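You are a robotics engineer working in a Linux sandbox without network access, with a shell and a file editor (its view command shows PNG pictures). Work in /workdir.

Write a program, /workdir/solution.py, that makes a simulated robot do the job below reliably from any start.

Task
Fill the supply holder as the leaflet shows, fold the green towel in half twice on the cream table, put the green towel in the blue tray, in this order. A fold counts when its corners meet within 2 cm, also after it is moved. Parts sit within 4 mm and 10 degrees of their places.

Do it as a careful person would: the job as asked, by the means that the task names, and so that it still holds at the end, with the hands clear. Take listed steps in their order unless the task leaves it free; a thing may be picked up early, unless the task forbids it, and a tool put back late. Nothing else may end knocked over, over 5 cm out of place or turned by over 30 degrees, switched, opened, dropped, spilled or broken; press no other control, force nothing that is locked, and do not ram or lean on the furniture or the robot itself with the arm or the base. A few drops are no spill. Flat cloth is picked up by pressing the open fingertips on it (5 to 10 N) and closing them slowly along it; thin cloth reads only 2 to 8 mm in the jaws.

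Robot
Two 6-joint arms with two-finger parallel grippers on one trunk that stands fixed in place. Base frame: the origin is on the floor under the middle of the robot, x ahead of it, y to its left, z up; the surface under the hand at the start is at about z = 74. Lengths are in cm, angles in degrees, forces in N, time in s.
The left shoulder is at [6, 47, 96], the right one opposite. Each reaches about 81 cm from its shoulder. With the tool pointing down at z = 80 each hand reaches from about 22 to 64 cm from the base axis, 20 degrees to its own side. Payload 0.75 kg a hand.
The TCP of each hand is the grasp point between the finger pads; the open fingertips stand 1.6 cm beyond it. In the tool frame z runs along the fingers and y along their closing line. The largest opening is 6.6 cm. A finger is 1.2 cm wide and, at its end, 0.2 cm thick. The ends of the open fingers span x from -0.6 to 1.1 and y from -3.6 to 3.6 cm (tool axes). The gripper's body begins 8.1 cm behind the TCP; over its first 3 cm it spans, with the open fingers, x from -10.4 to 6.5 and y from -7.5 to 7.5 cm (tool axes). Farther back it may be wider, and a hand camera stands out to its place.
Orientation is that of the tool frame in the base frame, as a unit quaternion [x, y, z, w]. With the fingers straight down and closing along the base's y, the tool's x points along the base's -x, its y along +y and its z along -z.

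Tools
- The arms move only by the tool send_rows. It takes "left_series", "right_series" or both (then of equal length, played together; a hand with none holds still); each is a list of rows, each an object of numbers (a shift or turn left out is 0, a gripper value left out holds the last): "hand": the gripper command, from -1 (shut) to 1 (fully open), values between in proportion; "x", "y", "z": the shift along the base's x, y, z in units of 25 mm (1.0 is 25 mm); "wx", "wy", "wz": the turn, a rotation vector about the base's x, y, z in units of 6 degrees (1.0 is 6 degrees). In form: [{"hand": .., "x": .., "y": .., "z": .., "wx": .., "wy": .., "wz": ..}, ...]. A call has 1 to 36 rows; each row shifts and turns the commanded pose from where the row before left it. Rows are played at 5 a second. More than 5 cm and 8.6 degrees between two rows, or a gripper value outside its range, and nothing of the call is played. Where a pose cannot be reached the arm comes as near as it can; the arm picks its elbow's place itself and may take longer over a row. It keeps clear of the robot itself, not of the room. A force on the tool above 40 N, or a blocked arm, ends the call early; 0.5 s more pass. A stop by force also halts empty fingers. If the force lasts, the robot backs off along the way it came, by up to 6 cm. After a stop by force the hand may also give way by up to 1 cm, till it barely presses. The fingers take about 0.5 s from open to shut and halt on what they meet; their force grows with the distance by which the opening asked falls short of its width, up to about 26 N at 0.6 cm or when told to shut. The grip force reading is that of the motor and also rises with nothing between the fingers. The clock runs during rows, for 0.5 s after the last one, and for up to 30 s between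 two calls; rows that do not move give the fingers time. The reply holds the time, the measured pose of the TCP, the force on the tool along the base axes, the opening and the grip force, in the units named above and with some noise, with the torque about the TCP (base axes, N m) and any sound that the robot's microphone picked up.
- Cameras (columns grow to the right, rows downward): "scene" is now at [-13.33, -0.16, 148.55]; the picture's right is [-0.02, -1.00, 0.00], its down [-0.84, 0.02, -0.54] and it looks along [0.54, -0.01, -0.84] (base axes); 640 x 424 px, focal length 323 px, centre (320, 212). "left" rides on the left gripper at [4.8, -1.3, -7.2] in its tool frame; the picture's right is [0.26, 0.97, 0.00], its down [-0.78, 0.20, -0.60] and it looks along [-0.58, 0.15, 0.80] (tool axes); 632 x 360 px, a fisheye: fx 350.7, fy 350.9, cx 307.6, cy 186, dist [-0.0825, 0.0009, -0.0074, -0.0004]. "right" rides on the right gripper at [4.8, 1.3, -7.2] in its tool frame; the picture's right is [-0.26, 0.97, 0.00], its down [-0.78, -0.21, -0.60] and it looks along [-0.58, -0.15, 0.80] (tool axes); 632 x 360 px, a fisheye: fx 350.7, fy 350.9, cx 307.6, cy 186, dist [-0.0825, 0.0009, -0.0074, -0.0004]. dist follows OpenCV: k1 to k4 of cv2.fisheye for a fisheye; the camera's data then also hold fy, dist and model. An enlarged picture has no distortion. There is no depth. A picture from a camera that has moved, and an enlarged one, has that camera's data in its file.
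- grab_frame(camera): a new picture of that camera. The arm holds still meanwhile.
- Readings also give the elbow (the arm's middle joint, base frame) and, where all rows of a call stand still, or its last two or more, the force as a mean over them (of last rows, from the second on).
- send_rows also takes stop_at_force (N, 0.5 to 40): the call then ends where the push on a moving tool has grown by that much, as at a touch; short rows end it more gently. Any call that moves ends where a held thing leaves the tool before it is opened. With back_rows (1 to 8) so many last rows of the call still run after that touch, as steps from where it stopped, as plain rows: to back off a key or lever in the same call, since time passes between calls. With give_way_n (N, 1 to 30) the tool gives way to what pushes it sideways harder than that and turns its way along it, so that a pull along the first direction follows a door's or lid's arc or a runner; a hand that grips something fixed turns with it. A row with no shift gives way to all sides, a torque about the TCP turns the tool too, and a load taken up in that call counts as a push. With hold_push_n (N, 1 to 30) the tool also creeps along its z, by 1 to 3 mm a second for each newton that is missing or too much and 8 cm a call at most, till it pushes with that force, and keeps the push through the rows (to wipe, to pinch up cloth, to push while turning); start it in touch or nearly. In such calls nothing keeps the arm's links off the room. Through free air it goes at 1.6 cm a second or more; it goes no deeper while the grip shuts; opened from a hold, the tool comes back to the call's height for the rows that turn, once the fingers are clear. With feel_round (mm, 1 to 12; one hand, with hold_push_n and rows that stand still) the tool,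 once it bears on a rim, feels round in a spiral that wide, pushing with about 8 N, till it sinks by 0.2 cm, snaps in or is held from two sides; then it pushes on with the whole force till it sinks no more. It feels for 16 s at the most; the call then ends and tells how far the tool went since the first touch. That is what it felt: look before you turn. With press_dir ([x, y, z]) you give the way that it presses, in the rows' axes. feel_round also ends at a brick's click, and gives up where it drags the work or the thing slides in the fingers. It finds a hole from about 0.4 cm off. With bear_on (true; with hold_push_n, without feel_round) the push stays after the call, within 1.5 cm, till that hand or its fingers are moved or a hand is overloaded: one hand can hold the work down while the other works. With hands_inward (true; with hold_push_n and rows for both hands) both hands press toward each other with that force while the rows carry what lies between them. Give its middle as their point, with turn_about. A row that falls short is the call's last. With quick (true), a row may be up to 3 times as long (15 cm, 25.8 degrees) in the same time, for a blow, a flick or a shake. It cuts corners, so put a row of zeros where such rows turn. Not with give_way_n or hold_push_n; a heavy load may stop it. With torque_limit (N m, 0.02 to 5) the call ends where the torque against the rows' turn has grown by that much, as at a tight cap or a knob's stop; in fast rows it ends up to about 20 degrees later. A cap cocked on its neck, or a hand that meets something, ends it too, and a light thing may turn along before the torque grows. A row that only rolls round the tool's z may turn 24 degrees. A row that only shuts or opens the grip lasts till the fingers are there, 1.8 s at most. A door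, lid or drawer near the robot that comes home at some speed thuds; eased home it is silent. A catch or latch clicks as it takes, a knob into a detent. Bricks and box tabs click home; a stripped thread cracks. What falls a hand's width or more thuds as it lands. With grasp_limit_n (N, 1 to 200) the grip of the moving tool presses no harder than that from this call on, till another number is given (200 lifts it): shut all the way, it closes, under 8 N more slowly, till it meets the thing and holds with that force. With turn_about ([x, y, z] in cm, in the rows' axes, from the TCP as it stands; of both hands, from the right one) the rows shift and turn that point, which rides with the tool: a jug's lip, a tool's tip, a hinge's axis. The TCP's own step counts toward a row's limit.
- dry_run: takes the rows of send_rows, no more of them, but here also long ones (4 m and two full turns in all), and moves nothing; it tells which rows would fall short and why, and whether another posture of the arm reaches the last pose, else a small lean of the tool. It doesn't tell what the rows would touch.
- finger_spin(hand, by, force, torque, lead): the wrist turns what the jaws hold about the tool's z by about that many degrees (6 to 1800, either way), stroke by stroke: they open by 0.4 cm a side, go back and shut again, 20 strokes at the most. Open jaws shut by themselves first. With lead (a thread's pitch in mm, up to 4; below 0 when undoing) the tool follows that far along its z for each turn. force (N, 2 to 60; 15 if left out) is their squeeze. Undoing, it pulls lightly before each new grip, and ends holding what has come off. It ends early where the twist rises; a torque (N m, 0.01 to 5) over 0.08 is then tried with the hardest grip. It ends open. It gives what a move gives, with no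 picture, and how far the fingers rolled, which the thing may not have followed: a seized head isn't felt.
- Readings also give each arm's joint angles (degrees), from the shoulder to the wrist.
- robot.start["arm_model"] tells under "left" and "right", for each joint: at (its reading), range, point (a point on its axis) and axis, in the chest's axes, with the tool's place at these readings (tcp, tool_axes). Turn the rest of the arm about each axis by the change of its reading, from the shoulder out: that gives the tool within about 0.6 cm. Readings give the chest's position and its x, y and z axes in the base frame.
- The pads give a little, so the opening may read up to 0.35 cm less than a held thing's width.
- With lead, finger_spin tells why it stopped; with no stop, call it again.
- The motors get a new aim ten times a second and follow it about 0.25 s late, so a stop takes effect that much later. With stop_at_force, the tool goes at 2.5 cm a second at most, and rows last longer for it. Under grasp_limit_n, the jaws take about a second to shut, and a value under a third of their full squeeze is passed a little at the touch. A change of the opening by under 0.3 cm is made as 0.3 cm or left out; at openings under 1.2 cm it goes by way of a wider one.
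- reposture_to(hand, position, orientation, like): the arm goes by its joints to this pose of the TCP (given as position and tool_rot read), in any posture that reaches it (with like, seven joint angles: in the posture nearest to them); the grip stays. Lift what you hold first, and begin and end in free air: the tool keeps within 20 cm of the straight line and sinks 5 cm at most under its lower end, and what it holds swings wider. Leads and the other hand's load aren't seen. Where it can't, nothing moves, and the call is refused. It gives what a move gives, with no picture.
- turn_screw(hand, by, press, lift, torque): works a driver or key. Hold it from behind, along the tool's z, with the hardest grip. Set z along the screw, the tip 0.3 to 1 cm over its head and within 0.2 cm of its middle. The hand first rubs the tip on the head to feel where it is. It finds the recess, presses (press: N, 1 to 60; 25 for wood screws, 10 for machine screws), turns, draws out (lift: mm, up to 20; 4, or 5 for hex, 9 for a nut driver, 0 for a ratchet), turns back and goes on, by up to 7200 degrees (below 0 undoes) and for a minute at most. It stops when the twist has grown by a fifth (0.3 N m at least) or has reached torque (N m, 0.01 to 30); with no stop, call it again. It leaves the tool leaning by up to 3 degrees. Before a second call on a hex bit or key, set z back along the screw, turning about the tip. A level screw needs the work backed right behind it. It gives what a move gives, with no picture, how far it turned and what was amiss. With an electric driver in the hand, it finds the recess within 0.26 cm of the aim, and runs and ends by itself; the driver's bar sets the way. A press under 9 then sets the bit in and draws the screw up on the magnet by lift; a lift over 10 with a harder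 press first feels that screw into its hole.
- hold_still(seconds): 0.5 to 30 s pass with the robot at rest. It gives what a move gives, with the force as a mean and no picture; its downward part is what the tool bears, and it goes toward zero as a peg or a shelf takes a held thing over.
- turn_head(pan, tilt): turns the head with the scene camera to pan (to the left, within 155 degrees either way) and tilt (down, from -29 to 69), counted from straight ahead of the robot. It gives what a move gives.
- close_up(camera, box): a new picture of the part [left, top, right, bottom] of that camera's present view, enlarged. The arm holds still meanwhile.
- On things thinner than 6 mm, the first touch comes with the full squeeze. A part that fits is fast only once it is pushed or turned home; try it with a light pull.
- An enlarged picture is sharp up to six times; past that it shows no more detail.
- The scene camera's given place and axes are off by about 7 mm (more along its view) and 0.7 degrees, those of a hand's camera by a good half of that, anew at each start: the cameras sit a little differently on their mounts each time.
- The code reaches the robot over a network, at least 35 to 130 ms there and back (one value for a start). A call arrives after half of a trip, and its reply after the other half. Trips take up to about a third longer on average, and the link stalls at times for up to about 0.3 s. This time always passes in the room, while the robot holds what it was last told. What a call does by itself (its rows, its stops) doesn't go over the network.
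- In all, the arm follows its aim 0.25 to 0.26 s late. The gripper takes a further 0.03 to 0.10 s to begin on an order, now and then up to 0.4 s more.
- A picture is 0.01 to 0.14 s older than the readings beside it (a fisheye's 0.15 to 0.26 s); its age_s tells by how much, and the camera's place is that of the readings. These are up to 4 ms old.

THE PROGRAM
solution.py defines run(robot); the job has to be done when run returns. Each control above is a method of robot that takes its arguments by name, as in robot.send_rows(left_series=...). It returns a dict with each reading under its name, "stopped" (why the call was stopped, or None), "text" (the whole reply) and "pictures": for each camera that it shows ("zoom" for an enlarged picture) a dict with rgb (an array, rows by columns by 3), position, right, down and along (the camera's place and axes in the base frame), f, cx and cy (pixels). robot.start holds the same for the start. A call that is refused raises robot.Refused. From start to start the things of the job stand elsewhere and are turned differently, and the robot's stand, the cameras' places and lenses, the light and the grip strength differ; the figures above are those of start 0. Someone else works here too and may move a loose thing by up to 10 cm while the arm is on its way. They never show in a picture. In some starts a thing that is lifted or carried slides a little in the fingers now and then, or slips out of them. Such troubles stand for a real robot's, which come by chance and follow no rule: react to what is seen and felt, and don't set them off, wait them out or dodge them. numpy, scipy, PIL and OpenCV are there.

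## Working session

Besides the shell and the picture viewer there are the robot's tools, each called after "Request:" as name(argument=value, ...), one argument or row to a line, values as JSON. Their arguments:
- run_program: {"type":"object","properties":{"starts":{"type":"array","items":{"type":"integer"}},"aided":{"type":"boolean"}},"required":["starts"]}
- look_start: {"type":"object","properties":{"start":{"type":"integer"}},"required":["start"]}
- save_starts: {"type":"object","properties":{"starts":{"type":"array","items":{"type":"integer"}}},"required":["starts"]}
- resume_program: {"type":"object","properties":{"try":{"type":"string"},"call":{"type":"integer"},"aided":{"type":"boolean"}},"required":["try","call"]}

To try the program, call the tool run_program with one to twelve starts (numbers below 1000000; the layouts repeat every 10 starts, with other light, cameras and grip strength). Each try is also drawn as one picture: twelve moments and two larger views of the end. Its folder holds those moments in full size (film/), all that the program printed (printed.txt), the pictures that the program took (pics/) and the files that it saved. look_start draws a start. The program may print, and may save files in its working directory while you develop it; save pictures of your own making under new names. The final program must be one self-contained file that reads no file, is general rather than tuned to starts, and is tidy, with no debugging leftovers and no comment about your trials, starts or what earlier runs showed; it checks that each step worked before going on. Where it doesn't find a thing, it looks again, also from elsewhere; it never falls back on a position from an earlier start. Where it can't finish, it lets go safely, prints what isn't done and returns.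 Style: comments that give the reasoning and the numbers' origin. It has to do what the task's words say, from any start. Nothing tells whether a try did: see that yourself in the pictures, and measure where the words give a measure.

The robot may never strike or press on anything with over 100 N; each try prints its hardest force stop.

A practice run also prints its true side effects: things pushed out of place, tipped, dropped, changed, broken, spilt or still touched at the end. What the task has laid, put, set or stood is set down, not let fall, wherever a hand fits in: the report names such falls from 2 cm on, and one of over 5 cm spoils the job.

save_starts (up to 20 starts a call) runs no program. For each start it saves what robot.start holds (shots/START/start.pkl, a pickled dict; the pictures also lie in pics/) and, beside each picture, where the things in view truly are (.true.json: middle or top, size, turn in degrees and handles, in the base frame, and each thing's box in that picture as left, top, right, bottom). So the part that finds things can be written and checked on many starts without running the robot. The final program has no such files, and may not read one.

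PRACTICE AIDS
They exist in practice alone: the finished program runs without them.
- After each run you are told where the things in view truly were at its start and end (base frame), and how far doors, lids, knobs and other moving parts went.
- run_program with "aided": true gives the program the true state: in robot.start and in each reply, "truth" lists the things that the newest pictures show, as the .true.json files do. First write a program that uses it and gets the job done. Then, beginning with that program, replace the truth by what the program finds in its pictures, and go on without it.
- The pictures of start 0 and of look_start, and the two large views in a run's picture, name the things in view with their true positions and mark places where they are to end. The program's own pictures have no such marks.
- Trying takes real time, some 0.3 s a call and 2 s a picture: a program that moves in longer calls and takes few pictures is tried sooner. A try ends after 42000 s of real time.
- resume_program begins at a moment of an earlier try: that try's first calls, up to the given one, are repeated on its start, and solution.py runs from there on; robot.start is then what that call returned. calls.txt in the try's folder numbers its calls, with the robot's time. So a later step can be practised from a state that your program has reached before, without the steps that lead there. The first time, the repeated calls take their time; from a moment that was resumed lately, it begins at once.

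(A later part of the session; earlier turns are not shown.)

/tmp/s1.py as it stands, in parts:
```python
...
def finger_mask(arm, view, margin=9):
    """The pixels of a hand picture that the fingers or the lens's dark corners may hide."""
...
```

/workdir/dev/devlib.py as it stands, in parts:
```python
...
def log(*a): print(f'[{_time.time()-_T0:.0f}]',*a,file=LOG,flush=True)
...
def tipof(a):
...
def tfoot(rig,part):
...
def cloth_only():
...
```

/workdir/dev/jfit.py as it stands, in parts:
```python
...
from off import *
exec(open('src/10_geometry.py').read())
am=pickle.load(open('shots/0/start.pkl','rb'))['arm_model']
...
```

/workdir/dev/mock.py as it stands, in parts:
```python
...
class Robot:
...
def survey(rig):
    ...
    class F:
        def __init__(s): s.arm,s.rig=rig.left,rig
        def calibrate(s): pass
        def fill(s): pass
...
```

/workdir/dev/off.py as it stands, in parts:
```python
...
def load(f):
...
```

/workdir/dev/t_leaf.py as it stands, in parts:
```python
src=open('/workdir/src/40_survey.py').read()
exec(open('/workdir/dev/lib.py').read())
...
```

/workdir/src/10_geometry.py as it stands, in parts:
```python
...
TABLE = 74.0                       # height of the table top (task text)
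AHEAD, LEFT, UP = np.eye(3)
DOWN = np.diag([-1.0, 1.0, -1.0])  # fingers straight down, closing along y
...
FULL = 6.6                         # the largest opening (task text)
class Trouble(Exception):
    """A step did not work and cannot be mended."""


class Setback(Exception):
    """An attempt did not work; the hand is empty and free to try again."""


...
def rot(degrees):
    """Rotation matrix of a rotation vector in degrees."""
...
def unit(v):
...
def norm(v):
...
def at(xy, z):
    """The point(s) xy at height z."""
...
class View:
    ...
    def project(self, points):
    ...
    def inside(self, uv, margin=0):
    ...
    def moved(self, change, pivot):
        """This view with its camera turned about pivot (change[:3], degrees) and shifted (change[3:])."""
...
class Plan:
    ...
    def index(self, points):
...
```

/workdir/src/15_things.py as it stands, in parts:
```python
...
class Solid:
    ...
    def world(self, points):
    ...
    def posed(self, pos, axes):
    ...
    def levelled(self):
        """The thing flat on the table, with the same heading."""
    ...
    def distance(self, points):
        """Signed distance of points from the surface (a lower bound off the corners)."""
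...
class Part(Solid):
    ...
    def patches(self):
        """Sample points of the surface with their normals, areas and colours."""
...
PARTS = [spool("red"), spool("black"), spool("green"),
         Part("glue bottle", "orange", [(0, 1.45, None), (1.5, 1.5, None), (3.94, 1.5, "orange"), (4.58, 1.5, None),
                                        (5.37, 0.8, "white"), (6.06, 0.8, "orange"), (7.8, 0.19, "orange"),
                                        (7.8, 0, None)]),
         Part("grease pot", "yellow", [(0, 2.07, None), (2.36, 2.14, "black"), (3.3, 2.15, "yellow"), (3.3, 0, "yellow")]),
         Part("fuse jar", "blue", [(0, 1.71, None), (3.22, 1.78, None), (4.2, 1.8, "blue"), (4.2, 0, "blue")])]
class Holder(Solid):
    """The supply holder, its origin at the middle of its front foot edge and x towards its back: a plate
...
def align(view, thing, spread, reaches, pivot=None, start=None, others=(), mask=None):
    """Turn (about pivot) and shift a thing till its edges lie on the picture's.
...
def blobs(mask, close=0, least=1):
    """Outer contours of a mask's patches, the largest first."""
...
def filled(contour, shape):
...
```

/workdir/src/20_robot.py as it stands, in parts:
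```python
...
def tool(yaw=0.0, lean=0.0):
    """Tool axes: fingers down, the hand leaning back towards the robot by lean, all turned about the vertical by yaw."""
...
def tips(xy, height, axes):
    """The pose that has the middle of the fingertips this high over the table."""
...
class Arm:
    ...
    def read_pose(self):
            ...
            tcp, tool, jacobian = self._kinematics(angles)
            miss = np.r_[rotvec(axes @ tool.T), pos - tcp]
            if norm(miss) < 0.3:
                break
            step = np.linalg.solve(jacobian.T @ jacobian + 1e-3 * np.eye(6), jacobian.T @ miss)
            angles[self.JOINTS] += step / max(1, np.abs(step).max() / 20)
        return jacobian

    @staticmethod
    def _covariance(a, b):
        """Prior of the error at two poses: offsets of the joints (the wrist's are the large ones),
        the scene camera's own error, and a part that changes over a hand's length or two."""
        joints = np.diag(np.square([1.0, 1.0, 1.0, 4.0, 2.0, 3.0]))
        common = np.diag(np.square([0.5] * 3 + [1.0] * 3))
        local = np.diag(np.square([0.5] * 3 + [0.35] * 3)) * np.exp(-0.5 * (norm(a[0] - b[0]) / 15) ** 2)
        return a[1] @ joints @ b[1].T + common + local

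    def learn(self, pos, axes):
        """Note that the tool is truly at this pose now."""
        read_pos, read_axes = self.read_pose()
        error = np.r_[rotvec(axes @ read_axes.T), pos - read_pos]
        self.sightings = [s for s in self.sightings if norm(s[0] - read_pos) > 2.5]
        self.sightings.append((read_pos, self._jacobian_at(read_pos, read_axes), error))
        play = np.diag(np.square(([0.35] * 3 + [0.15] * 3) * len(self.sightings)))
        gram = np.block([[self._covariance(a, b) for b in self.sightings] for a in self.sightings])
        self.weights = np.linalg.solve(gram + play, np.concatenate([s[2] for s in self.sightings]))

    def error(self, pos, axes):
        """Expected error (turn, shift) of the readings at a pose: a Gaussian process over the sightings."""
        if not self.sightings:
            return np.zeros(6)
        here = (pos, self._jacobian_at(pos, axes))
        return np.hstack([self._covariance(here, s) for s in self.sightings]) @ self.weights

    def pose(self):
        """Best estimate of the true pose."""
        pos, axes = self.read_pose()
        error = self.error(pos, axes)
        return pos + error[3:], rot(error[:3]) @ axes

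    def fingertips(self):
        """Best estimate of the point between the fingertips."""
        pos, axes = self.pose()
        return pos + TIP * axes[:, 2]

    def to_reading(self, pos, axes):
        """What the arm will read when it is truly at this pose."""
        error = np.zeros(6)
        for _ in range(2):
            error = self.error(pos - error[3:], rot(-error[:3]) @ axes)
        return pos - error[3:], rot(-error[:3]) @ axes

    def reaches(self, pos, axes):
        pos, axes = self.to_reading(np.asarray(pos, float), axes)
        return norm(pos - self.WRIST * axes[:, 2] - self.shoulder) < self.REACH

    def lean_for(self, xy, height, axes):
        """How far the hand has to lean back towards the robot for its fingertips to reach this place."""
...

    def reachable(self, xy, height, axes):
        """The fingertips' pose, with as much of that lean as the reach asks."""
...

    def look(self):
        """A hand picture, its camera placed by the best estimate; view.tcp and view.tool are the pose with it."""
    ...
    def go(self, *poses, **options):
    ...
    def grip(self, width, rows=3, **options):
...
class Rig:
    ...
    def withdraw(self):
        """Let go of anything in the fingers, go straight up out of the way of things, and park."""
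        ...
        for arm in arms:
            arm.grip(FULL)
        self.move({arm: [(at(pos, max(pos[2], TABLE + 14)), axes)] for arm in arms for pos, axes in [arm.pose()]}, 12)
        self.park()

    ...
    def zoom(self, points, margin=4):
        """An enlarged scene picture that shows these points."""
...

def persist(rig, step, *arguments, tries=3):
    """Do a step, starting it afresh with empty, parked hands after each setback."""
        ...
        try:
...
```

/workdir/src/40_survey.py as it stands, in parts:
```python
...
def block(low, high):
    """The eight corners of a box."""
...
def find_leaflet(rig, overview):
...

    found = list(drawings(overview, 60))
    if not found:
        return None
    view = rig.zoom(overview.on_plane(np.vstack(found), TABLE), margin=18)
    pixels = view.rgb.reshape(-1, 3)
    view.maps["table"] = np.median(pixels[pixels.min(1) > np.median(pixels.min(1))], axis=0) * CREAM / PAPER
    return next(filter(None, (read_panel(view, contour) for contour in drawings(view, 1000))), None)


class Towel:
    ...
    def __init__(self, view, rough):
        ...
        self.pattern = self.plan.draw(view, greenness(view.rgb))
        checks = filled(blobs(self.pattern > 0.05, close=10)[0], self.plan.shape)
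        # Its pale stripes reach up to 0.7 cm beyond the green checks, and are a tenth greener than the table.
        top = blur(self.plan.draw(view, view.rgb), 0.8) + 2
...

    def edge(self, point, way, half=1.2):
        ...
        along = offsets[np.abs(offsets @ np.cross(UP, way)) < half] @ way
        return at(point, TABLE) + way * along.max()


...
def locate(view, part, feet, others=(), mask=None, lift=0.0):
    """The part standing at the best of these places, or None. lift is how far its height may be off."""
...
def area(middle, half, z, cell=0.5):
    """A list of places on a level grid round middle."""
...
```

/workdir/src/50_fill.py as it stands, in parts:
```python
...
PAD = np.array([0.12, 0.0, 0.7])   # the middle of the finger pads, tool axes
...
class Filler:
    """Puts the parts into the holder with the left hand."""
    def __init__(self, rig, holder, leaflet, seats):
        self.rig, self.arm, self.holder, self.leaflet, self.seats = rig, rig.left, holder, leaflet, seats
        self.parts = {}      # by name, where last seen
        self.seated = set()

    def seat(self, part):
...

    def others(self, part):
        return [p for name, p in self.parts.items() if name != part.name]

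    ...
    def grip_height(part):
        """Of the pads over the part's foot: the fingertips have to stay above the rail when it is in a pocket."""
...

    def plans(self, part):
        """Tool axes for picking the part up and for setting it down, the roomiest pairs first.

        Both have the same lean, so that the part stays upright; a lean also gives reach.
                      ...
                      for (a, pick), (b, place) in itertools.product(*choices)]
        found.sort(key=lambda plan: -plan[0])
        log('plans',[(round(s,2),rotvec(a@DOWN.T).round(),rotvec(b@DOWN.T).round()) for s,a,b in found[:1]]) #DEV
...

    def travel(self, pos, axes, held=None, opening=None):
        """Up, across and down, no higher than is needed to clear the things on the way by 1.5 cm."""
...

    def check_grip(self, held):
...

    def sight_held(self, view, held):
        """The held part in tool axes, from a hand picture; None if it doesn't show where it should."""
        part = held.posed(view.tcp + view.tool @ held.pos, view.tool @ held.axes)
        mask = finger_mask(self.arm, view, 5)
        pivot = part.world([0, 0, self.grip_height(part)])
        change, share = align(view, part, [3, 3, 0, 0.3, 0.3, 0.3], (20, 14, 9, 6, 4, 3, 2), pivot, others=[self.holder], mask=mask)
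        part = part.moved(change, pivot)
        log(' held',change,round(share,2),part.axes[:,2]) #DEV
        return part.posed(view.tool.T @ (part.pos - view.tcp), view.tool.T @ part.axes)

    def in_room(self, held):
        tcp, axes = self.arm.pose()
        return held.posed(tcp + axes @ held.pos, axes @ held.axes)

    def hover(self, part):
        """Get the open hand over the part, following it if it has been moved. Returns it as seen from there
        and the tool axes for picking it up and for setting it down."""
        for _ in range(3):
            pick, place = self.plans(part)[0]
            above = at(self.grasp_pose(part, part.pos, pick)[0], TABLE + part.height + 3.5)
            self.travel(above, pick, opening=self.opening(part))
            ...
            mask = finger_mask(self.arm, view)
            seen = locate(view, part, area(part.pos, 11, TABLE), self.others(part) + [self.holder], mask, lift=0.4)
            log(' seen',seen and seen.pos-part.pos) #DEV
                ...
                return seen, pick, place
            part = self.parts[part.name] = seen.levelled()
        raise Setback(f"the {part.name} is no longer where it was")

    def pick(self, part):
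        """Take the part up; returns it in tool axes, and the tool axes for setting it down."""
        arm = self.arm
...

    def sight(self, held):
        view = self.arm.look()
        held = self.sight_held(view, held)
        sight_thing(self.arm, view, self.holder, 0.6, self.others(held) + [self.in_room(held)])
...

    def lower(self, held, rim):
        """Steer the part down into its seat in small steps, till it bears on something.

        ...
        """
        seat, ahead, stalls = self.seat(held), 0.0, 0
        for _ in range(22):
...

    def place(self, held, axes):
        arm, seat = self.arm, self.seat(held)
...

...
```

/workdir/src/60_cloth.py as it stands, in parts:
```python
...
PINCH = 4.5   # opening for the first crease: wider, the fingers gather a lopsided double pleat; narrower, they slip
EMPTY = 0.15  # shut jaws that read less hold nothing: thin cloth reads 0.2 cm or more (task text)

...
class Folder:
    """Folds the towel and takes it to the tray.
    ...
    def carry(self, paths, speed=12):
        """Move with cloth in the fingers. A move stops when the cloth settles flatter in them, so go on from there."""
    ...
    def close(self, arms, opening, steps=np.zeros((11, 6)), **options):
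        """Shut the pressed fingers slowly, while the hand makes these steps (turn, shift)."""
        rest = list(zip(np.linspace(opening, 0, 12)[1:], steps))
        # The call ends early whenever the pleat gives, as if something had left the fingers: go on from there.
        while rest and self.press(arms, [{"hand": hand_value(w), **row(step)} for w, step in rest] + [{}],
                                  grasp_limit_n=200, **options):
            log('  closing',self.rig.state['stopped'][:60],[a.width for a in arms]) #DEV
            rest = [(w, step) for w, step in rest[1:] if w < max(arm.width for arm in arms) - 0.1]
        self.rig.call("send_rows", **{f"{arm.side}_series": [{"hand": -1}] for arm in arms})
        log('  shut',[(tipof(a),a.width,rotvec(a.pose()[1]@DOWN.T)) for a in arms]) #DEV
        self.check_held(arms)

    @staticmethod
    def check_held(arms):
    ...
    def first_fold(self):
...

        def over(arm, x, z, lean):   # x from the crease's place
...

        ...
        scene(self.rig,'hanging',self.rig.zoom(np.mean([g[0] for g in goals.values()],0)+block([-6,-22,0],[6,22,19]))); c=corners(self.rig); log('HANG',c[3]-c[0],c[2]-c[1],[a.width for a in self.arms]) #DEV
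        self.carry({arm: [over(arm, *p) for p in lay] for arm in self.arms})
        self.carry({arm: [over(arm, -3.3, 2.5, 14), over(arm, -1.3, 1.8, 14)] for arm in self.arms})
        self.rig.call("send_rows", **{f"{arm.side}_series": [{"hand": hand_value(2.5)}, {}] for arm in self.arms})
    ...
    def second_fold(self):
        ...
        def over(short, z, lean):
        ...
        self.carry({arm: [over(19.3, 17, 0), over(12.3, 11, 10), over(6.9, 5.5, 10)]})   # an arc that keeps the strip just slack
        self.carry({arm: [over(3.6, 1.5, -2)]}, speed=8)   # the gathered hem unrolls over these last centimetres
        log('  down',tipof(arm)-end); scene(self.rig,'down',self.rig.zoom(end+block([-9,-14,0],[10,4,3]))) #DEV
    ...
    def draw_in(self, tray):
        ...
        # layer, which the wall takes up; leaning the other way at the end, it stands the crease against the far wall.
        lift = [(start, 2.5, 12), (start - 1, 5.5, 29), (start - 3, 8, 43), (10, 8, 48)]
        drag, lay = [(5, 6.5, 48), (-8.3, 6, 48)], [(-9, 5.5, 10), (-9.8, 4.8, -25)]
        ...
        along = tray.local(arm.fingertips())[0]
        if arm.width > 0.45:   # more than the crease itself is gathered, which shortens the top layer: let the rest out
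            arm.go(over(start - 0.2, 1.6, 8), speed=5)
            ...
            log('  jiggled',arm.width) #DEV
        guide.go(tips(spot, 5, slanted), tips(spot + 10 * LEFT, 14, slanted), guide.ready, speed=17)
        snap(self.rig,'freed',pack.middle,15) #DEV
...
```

```bash
cd /workdir; grep -h "HANG" runs/08*/log.txt runs/090*/log.txt | sed 's/.*\] \[/[/' | tr -d '[],' | tr ' ' '\n' | sort -n | head -3 | tr '\n' ' '
python3 - <<'EOF'
def edit(path,pairs):
    s=open(path).read()
    for a,b in pairs:
        if isinstance(a,tuple):
            i=s.index(a[0]); j=s.index(a[1],i) if a[1] else len(s); s=s[:i]+b+s[j:]
        else:
            assert s.count(a)==1,(path,s.count(a),a); s=s.replace(a,b)
    open(path,'w').write(s)
edit('src/10_geometry.py',[('''class Setback(Exception):
    """An attempt did not work; the hand is empty and free to try again."""''','''class Setback(Trouble):
    """An attempt did not work, but may be made again."""'''),
('"""A step did not work and cannot be mended."""','"""A step did not work."""')])
edit('src/20_robot.py',[('''            arm.grip(FULL)
''','''            arm.grip(arm.width + 1.5)   # no wider, as other things may stand close by
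'''),
(('def persist(',None),'''def persist(rig, step, *arguments, tries=3, regroup=None):
    """Do a step, starting it afresh with empty, parked hands (and after regroup) at each setback."""
    for _ in range(tries):
        try:
            return step(*arguments)
        except Setback as setback:
            reason = str(setback)
            print(f"Setback: {reason}.")
            log('SETBACK',reason) #DEV
            rig.withdraw()
            if regroup:
                regroup()
    raise Trouble(reason)
''')])
edit('src/40_survey.py',[('''        checks = filled(blobs(self.pattern > 0.05, close=10)[0], self.plan.shape)
''','''        patches = blobs(self.pattern > 0.05, close=10, least=10 / self.plan.cell ** 2)
        if not patches:
            raise Setback("the towel is not where it should be")
        checks = filled(patches[0], self.plan.shape)
'''),
('''@ way
        return at(point, TABLE)''','''@ way
        if not len(along):
            raise Setback("the towel lies out of shape")
        return at(point, TABLE)''')])
edit('src/50_fill.py',[
('''        self.parts = {}      # by name, where last seen
        self.seated = set()
''','''        self.parts = {}   # by name, where last seen or left
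'''),
(('    def others(self, part):','    def calibrate('),'''    @staticmethod
    def rim(part):
        """How high over the seat the part's foot meets its peg or its pocket's rim."""
        return (Holder.PEG_TOP if part.name.endswith("spool") else Holder.RAIL_TOP) - Holder.FLOOR

    def is_home(self, part):
        return part.name in self.parts and norm(self.parts[part.name].pos - self.seat(part)) < 0.1

    def others(self, part):
        return [p for name, p in self.parts.items() if name != part.name]

    def on_table(self, view, part, mask=None):
        """The part where the picture shows it standing on the table, or None."""
        feet = area(self.holder.pos, 28, TABLE)
        feet = feet[view.inside(view.project(feet)) & (self.holder.distance(feet) > 1)]
        return locate(view, part, feet, mask=mask) if len(feet) else None

    def at_seat(self, view, part):
        """The part in its seat or on the rim of it, or None. On the rim, it seems to stand a centimetre or more off."""
        seat = self.seat(part)
        seen = locate(view, part, area(seat, 3.5, seat[2]), self.others(part) + [self.holder])
        log('CHECK',part.name,seen and seen.pos-seat,tfoot(self.rig,part)) #DEV
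        return seen and seen.posed(seat + UP * self.rim(part) * (norm(seen.pos - seat) > 0.6), seen.axes)

    def survey(self):
        """See where the parts are, with the hands parked. Each is looked for first where it was left."""
        wide = self.rig.zoom(self.holder.pos + block([-26, -16, 0], [16, 24, 6]))
        close = self.rig.zoom(self.holder.world(block([-2, -12, 0], [14, 12, 8])))
        for part in PARTS:
            if self.is_home(part):   # if it shows nowhere, it is hidden behind its neighbours
                found = self.at_seat(close, part) or self.on_table(wide, part) or self.parts[part.name]
            else:
                found = self.on_table(wide, part) or self.at_seat(close, part)
            log(part.name,found and found.pos) #DEV
            self.parts.pop(part.name, None)
            if found:
                self.parts[part.name] = found

    def search(self, part):
        """Look for a part that the scene camera misses from above, with the hand's camera."""
        for offset in ([-16, -4, 0], [-16, 12, 0], [-6, 16, 0]):
            self.arm.go(self.arm.reachable(self.holder.pos + offset, 20, DOWN), speed=17, opening=FULL)
            view = self.arm.look()
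            found = self.on_table(view, part, finger_mask(self.arm, view))
            log(' search',found and found.pos,tfoot(self.rig,part)) #DEV
            if found:
                self.parts[part.name] = found
                return
        raise Setback(f"cannot find the {part.name} standing upright")

'''),
('''    def plans(self, part):
        """Tool axes for picking the part up and for setting it down, the roomiest pairs first.
''','''    def plan(self, part):
        """The tool axes for picking the part up and for setting it down that leave the hand most room.
'''),
(('        found.sort(key=lambda plan','    def travel('),'''        if not found:
            raise Trouble(f"the {part.name} is out of reach")
        return max(found, key=lambda plan: plan[0])[1:]

'''),
('pick, place = self.plans(part)[0]','pick, place = self.plan(part)'),
('TABLE + part.height + 3.5)','part.pos[2] + part.height + 3.5)'),
('area(part.pos, 11, TABLE), self.others','area(part.pos, 11, part.pos[2]), self.others'),
('part = self.parts[part.name] = seen.levelled()','part = self.parts[part.name] = part.posed(at(seen.pos, part.pos[2]), part.axes)'),
(('    def sight_held(','    def in_room('),'''    def sight_held(self, view, held):
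        """The held part in tool axes, from a hand picture. If it doesn't fit where it was, it may have slid
        down in the fingers or swung about them."""
        part = held.posed(view.tcp + view.tool @ held.pos, view.tool @ held.axes)
        mask, pivot, fits = finger_mask(self.arm, view, 5), view.tcp + view.tool @ PAD, []
        for swing, sunk in itertools.product((0, -12, 12), (0, 0.6, 1.2)):
            guess = part.moved(np.r_[swing * view.tool[:, 1], -sunk * UP], pivot)
            change, share = align(view, guess, [3, 3, 0, 0.3, 0.3, 0.3], (20, 14, 9, 6, 4, 3, 2), pivot,
                                  others=[self.holder], mask=mask)
            log(' held',swing,sunk,change,round(share,2)) #DEV
            fits.append((share - 0.1 * bool(fits), guess.moved(change, pivot)))
            if share > 0.55:
                break
        part = max(fits, key=lambda fit: fit[0])[1]
        return part.posed(view.tool.T @ (part.pos - view.tcp), view.tool.T @ part.axes)

'''),
('''        """Take the part up; returns it in tool axes, and the tool axes for setting it down."""''','''        """Grip the part; returns it in tool axes, and the tool axes for setting it down."""'''),
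('''    def sight(self, held):
''','''    def sight(self, held):
        """Learn from one hand picture how the part sits in the fingers and where the hand is over the holder."""
'''),
('    def lower(self, held, rim):','    def lower(self, held):'),
('seat, ahead, stalls = self.seat(held), 0.0, 0','seat, rim, ahead, stalls = self.seat(held), self.rim(held), 0.0, 0'),
(('    def place(self, held, axes):',None),'''    def insert(self, held, axes):
        """Carry the part to its seat and lower it in. Returns it as it then sits in the fingers, and whether it is home."""
        arm, seat, rim = self.arm, self.seat(held), self.rim(held)
        self.travel(seat + UP * (rim + 1.7) - axes @ held.pos, axes, held)
        held = self.sight(held)
        for _ in range(5):
            part = self.in_room(held)
            # Too far off, tilted by over 4 degrees, or stuck: lift it clear and set it upright over the seat.
            if norm((part.pos - seat)[:2]) > 0.8 or part.axes[2, 2] < 0.997 or part.pos[2] < seat[2] + rim + 0.3:
                tcp, now = arm.pose()
                axes = rot(np.degrees(np.cross(part.axes[:, 2], UP))) @ now
                pos = seat + UP * (rim + 1.0) - axes @ held.pos
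                arm.go((at(tcp, pos[2] + 0.8), now), (pos + 0.8 * UP, axes), (pos, axes), speed=6)
                held = self.sight(held)
            self.lower(held)
            held = self.sight(held)
            if self.in_room(held).pos[2] < seat[2] + 0.4:
                return held, True
            log(' RETRY') #DEV
        return held, False

    def release(self, held):
        self.arm.grip(2 * held.radius + 0.9)
        tcp, axes = self.arm.pose()
        self.arm.go((tcp + UP * (held.height - self.grip_height(held) + 2.5), axes), speed=10)

    def fetch(self, part):
        """Bring a part into its seat; if it won't go in, put it back for a fresh grip."""
        if self.is_home(part):
            return
        if part.name not in self.parts:
            self.search(part)
        held, place = self.pick(self.parts[part.name])
        tcp, axes = self.arm.pose()
        held, home = self.insert(held, place)
        if not home:
            self.travel(tcp + 0.3 * UP, axes, held)
            self.release(held)
            raise Setback(f"the {part.name} does not go into its seat")
        self.release(held)
        self.parts[part.name] = part.posed(self.seat(part), np.eye(3))

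    def fill(self):
        """Seat the parts in the leaflet's order, till the scene camera shows them all in their places."""
        for _ in range(3):
            for part in PARTS:
                log('==',part.name) #DEV
                persist(self.rig, self.fetch, part, tries=4, regroup=self.survey)
            self.rig.withdraw()
            self.survey()
            if all(self.is_home(part) for part in PARTS):
                return
        raise Trouble("not all parts stay in their seats")
''')])
edit('src/60_cloth.py',[
('''        rest = list(zip(np.linspace(opening, 0, 12)[1:], steps))
''','''        rest = list(zip(np.linspace(opening, 0, 12)[1:], steps))
        shift = steps[:, 3:].sum(0)
        goal, way = arms[0].read_pose()[0] + shift, np.r_[0, 0, 0, unit(shift)]
'''),
('''arms) - 0.1]
''','''arms) - 0.1]
            lost = (goal - arms[0].read_pose()[0]) @ way[3:] - sum(step @ way for _, step in rest)   # a stop unwinds the arm
            rest[:2] = [(w, step + np.clip(lost / 2, 0, 1) * way) for w, step in rest[:2]]
            log('  lost',lost,self.rig.state['stopped'][50:]) #DEV
'''),
('over(3.6, 1.5, -2)','over(3.7, 1.5, -2)'),
('lift = [(start, 2.5, 12),','lift = [(start, 3, 15),'),
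(('        if arm.width > 0.45:','        guide.go(tips(spot, 5, slanted), tips(spot + 10'),'''        # A thick bunch draws the top layer back when it is lifted: grip higher, till the jaws hold just one pleat.
        arm.go(over(start - 0.2, 1.6, 8), speed=5)
        for _ in range(4):
            if arm.width < 0.45:
                break
            arm.grip(1.7)
            arm.go(over(start - 0.6, max(arm.fingertips()[2] - TABLE + 0.5, 2.3), 8), speed=5)
            arm.grip(0)
            log('  jiggled',arm.width,round(tipof(arm)[2]-TABLE,2)) #DEV
        self.check_held([arm])
'''),
('''        self.carry({arm: [over(arm, *p) for p in lay] for arm in self.arms})
''','''        self.check_held(self.arms)
        self.carry({arm: [over(arm, *p) for p in lay] for arm in self.arms})
''')])
EOF
grep -n "seated\|plans" src/*.py
cat > dev/exp56.py <<'EOF'
import os
def claim(name,n):
    for i in range(n):
        try: os.mkdir(f'/tmp/claim_{name}_{i}'); return i
        except FileExistsError: pass
        except OSError: break
    return n
_run=run
def run(robot):
    k=claim('e56',2) if hasattr(robot,'finger_spin') else 9
    log('VAR',{'k':k})
    if k>=2: cloth_only(); return _run(robot)
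    # fill with injected faults
    done=set(); _lower,_ins,_surv,_pick=Filler.lower,Filler.insert,Filler.survey,Filler.pick
    def once(tag):
        if tag in done: return False
        done.add(tag); log('INJECT',tag); return True
    def lower(s,held):
        drop={0:{'red spool':(0.9,0.0),'fuse jar':(0.7,0)},1:{'black spool':(0,0),'grease pot':(0,0.8),'glue bottle':(0.5,0)}}[k].get(held.name)
        if drop and once('drop '+held.name):
            miss=s.in_room(held).pos-s.seat(held)
            tcp,R=s.arm.pose(); s.arm.go((tcp-miss+[*drop,s.rim(held)+0.5],R),speed=4)
            s.arm.grip(s.arm.width+0.7); s.arm.go((s.arm.pose()[0]+UP*(held.height-0.5),R),speed=8); s.arm.grip(0); log('  now',tfoot(s.rig,held)); s.check_grip(held)
        _lower(s,held)
    def insert(s,held,axes):
        if held.name==('green spool','red spool')[k] and once('putback'):
            s.travel(s.seat(held)+UP*(s.rim(held)+1.7)-axes@held.pos,axes,held); return s.sight(held),False
        if held.name==('grease pot','fuse jar')[k] and once('slid'):
            held=held.moved(np.r_[0,(0,14)[k],0,0,0,-(1.0,0.5)[k]],PAD)
        return _ins(s,held,axes)
    def survey_(s):
        _surv(s)
        if once('hide'): s.parts.pop(('black spool','glue bottle')[k])
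    Filler.lower,Filler.insert,Filler.survey=lower,insert,survey_
    def stop(s): raise Trouble('fill only')
    Folder.first_fold=stop
    _run(robot)
EOF
rm -rf /tmp/claim_e56*; ./build.sh dev/exp56.py && python3 dev/mock.py
```

```text
0.2 0.2 0.2 Traceback (most recent call last):
  File "/workdir/dev/mock.py", line 43, in <module>
    r=Robot(); G['run'](r); print('mock ok, calls',r.n)
               ~~~~~~~~^^^
  File "solution.py", line 1879, in run
    if k>=2: cloth_only(); return _run(robot)
                                  ~~~~^^^^^^^
  File "solution.py", line 1763, in run
    persist(rig, folder.second_fold)
    ~~~~~~~^^^^^^^^^^^^^^^^^^^^^^^^^
  File "solution.py", line 722, in persist
    return step(*arguments)
  File "solution.py", line 1573, in second_fold
    x, axes = self.raise_end(self.find(TOWEL_SIZE / [2, 1], "folded once"))
              ~~~~~~~~~~~~~~^^^^^^^^^^^^^^^^^^^^^^^^^^^^^^^^^^^^^^^^^^^^^^^
  File "solution.py", line 1555, in raise_end
    self.sweep(strip, end, left, back @ tool(heading(ahead)), pin, opening=6.0, thickness=0.11, wind=0.15)
    ~~~~~~~~~~^^^^^^^^^^^^^^^^^^^^^^^^^^^^^^^^^^^^^^^^^^^^^^^^^^^^^^^^^^^^^^^^^^^^^^^^^^^^^^^^^^^^^^^^^^^^
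  File "solution.py", line 1450, in sweep
    self.close([arm], opening, [np.r_[across * tilt, inward * (shift - TIP * np.radians(tilt))]
    ~~~~~~~~~~^^^^^^^^^^^^^^^^^^^^^^^^^^^^^^^^^^^^^^^^^^^^^^^^^^^^^^^^^^^^^^^^^^^^^^^^^^^^^^^^^
                                for tilt, shift in zip(np.diff(tilts) + 2 * early, opening / 22 + early)])
                                ^^^^^^^^^^^^^^^^^^^^^^^^^^^^^^^^^^^^^^^^^^^^^^^^^^^^^^^^^^^^^^^^^^^^^^^^^^
  File "solution.py", line 1415, in close
    shift = steps[:, 3:].sum(0)
            ~~~~~^^^^^^^
TypeError: list indices must be integers or slices, not tuple
```

```bash
cd /workdir; sed -i 's/shift = steps\[:, 3:\].sum(0)/shift = np.sum(steps, axis=0)[3:]/; s/^EMPTY = 0.15 /EMPTY = 0.12 /' src/60_cloth.py
python3 - <<'EOF'
s=open('dev/exp56.py').read()
i=s.index('_run=run')
s=s[i:].replace("k=claim('e56',2) if hasattr(robot,'finger_spin') else 9","m=next((t['centre'] for t in robot.start.get('truth',[]) if t['name']=='green towel'),[0,0,0]); k=next((i for i,c in enumerate(([50.4,0.6],[46.2,-1.3])) if norm(np.array(m[:2])-c)<0.25),9)")
open('dev/exp56.py','w').write(s)
EOF
./build.sh dev/exp56.py && python3 dev/mock.py; python3 - <<'EOF'
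import json,glob
for s in (1,3):
    f=glob.glob(f'/workdir/shots/{s}/pics/*scene*.true.json')[0]; d=json.load(open(f))
    d=d if isinstance(d,list) else d.get('things',d)
    print([ {k:t[k] for k in t if k in('name','centre')} for t in d if 'green towel'==t['name']])
EOF
cat > /tmp/t_fill.py <<'EOF'
import pickle,os,numpy as np
src=open('/workdir/solution.py').read(); os.makedirs('/tmp/mock',exist_ok=True); os.chdir('/tmp/mock')
import ast,builtins
# crude undefined-name check
t=ast.parse(src); names={n.id for n in ast.walk(t) if isinstance(n,ast.Name) and isinstance(n.ctx,ast.Load)}
defs={n.id for n in ast.walk(t) if isinstance(n,ast.Name) and not isinstance(n.ctx,ast.Load)}|{n.name for n in ast.walk(t) if isinstance(n,(ast.FunctionDef,ast.ClassDef))}|{n.arg for n in ast.walk(t) if isinstance(n,ast.arg)}|{(a.asname or a.name).split('.')[0] for n in ast.walk(t) if isinstance(n,(ast.Import,ast.ImportFrom)) for a in n.names}|{n.name for n in ast.walk(t) if isinstance(n,ast.ExceptHandler)}
print('undefined',names-defs-set(dir(builtins)))
attrs={n.attr for n in ast.walk(t) if isinstance(n,ast.Attribute)}
print('unused',[n.name for n in ast.walk(t) if isinstance(n,(ast.FunctionDef,ast.ClassDef)) and n.name not in names|attrs and not n.name.startswith('__')])
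selfattrs={n.attr for n in ast.walk(t) if isinstance(n,ast.Attribute) and isinstance(n.value,ast.Name) and n.value.id=='self' and isinstance(n.ctx,ast.Load)}
stored={n.attr for n in ast.walk(t) if isinstance(n,ast.Attribute) and not isinstance(n.ctx,ast.Load)}
print('self?',selfattrs-stored-defs)
EOF
cp /tmp/t_fill.py dev/lint.py; python3 dev/lint.py
```

```text
All done.
mock ok, calls 155
[{'name': 'green towel', 'centre': [50.4, 0.6, 74.1]}]
[{'name': 'green towel', 'centre': [46.2, -1.3, 74.1]}]
undefined {'CAL'}
unused ['st', 'fold_err', 'tpart', 'loadcal', 'saveview', 'after', 'rel']
self? set()
```

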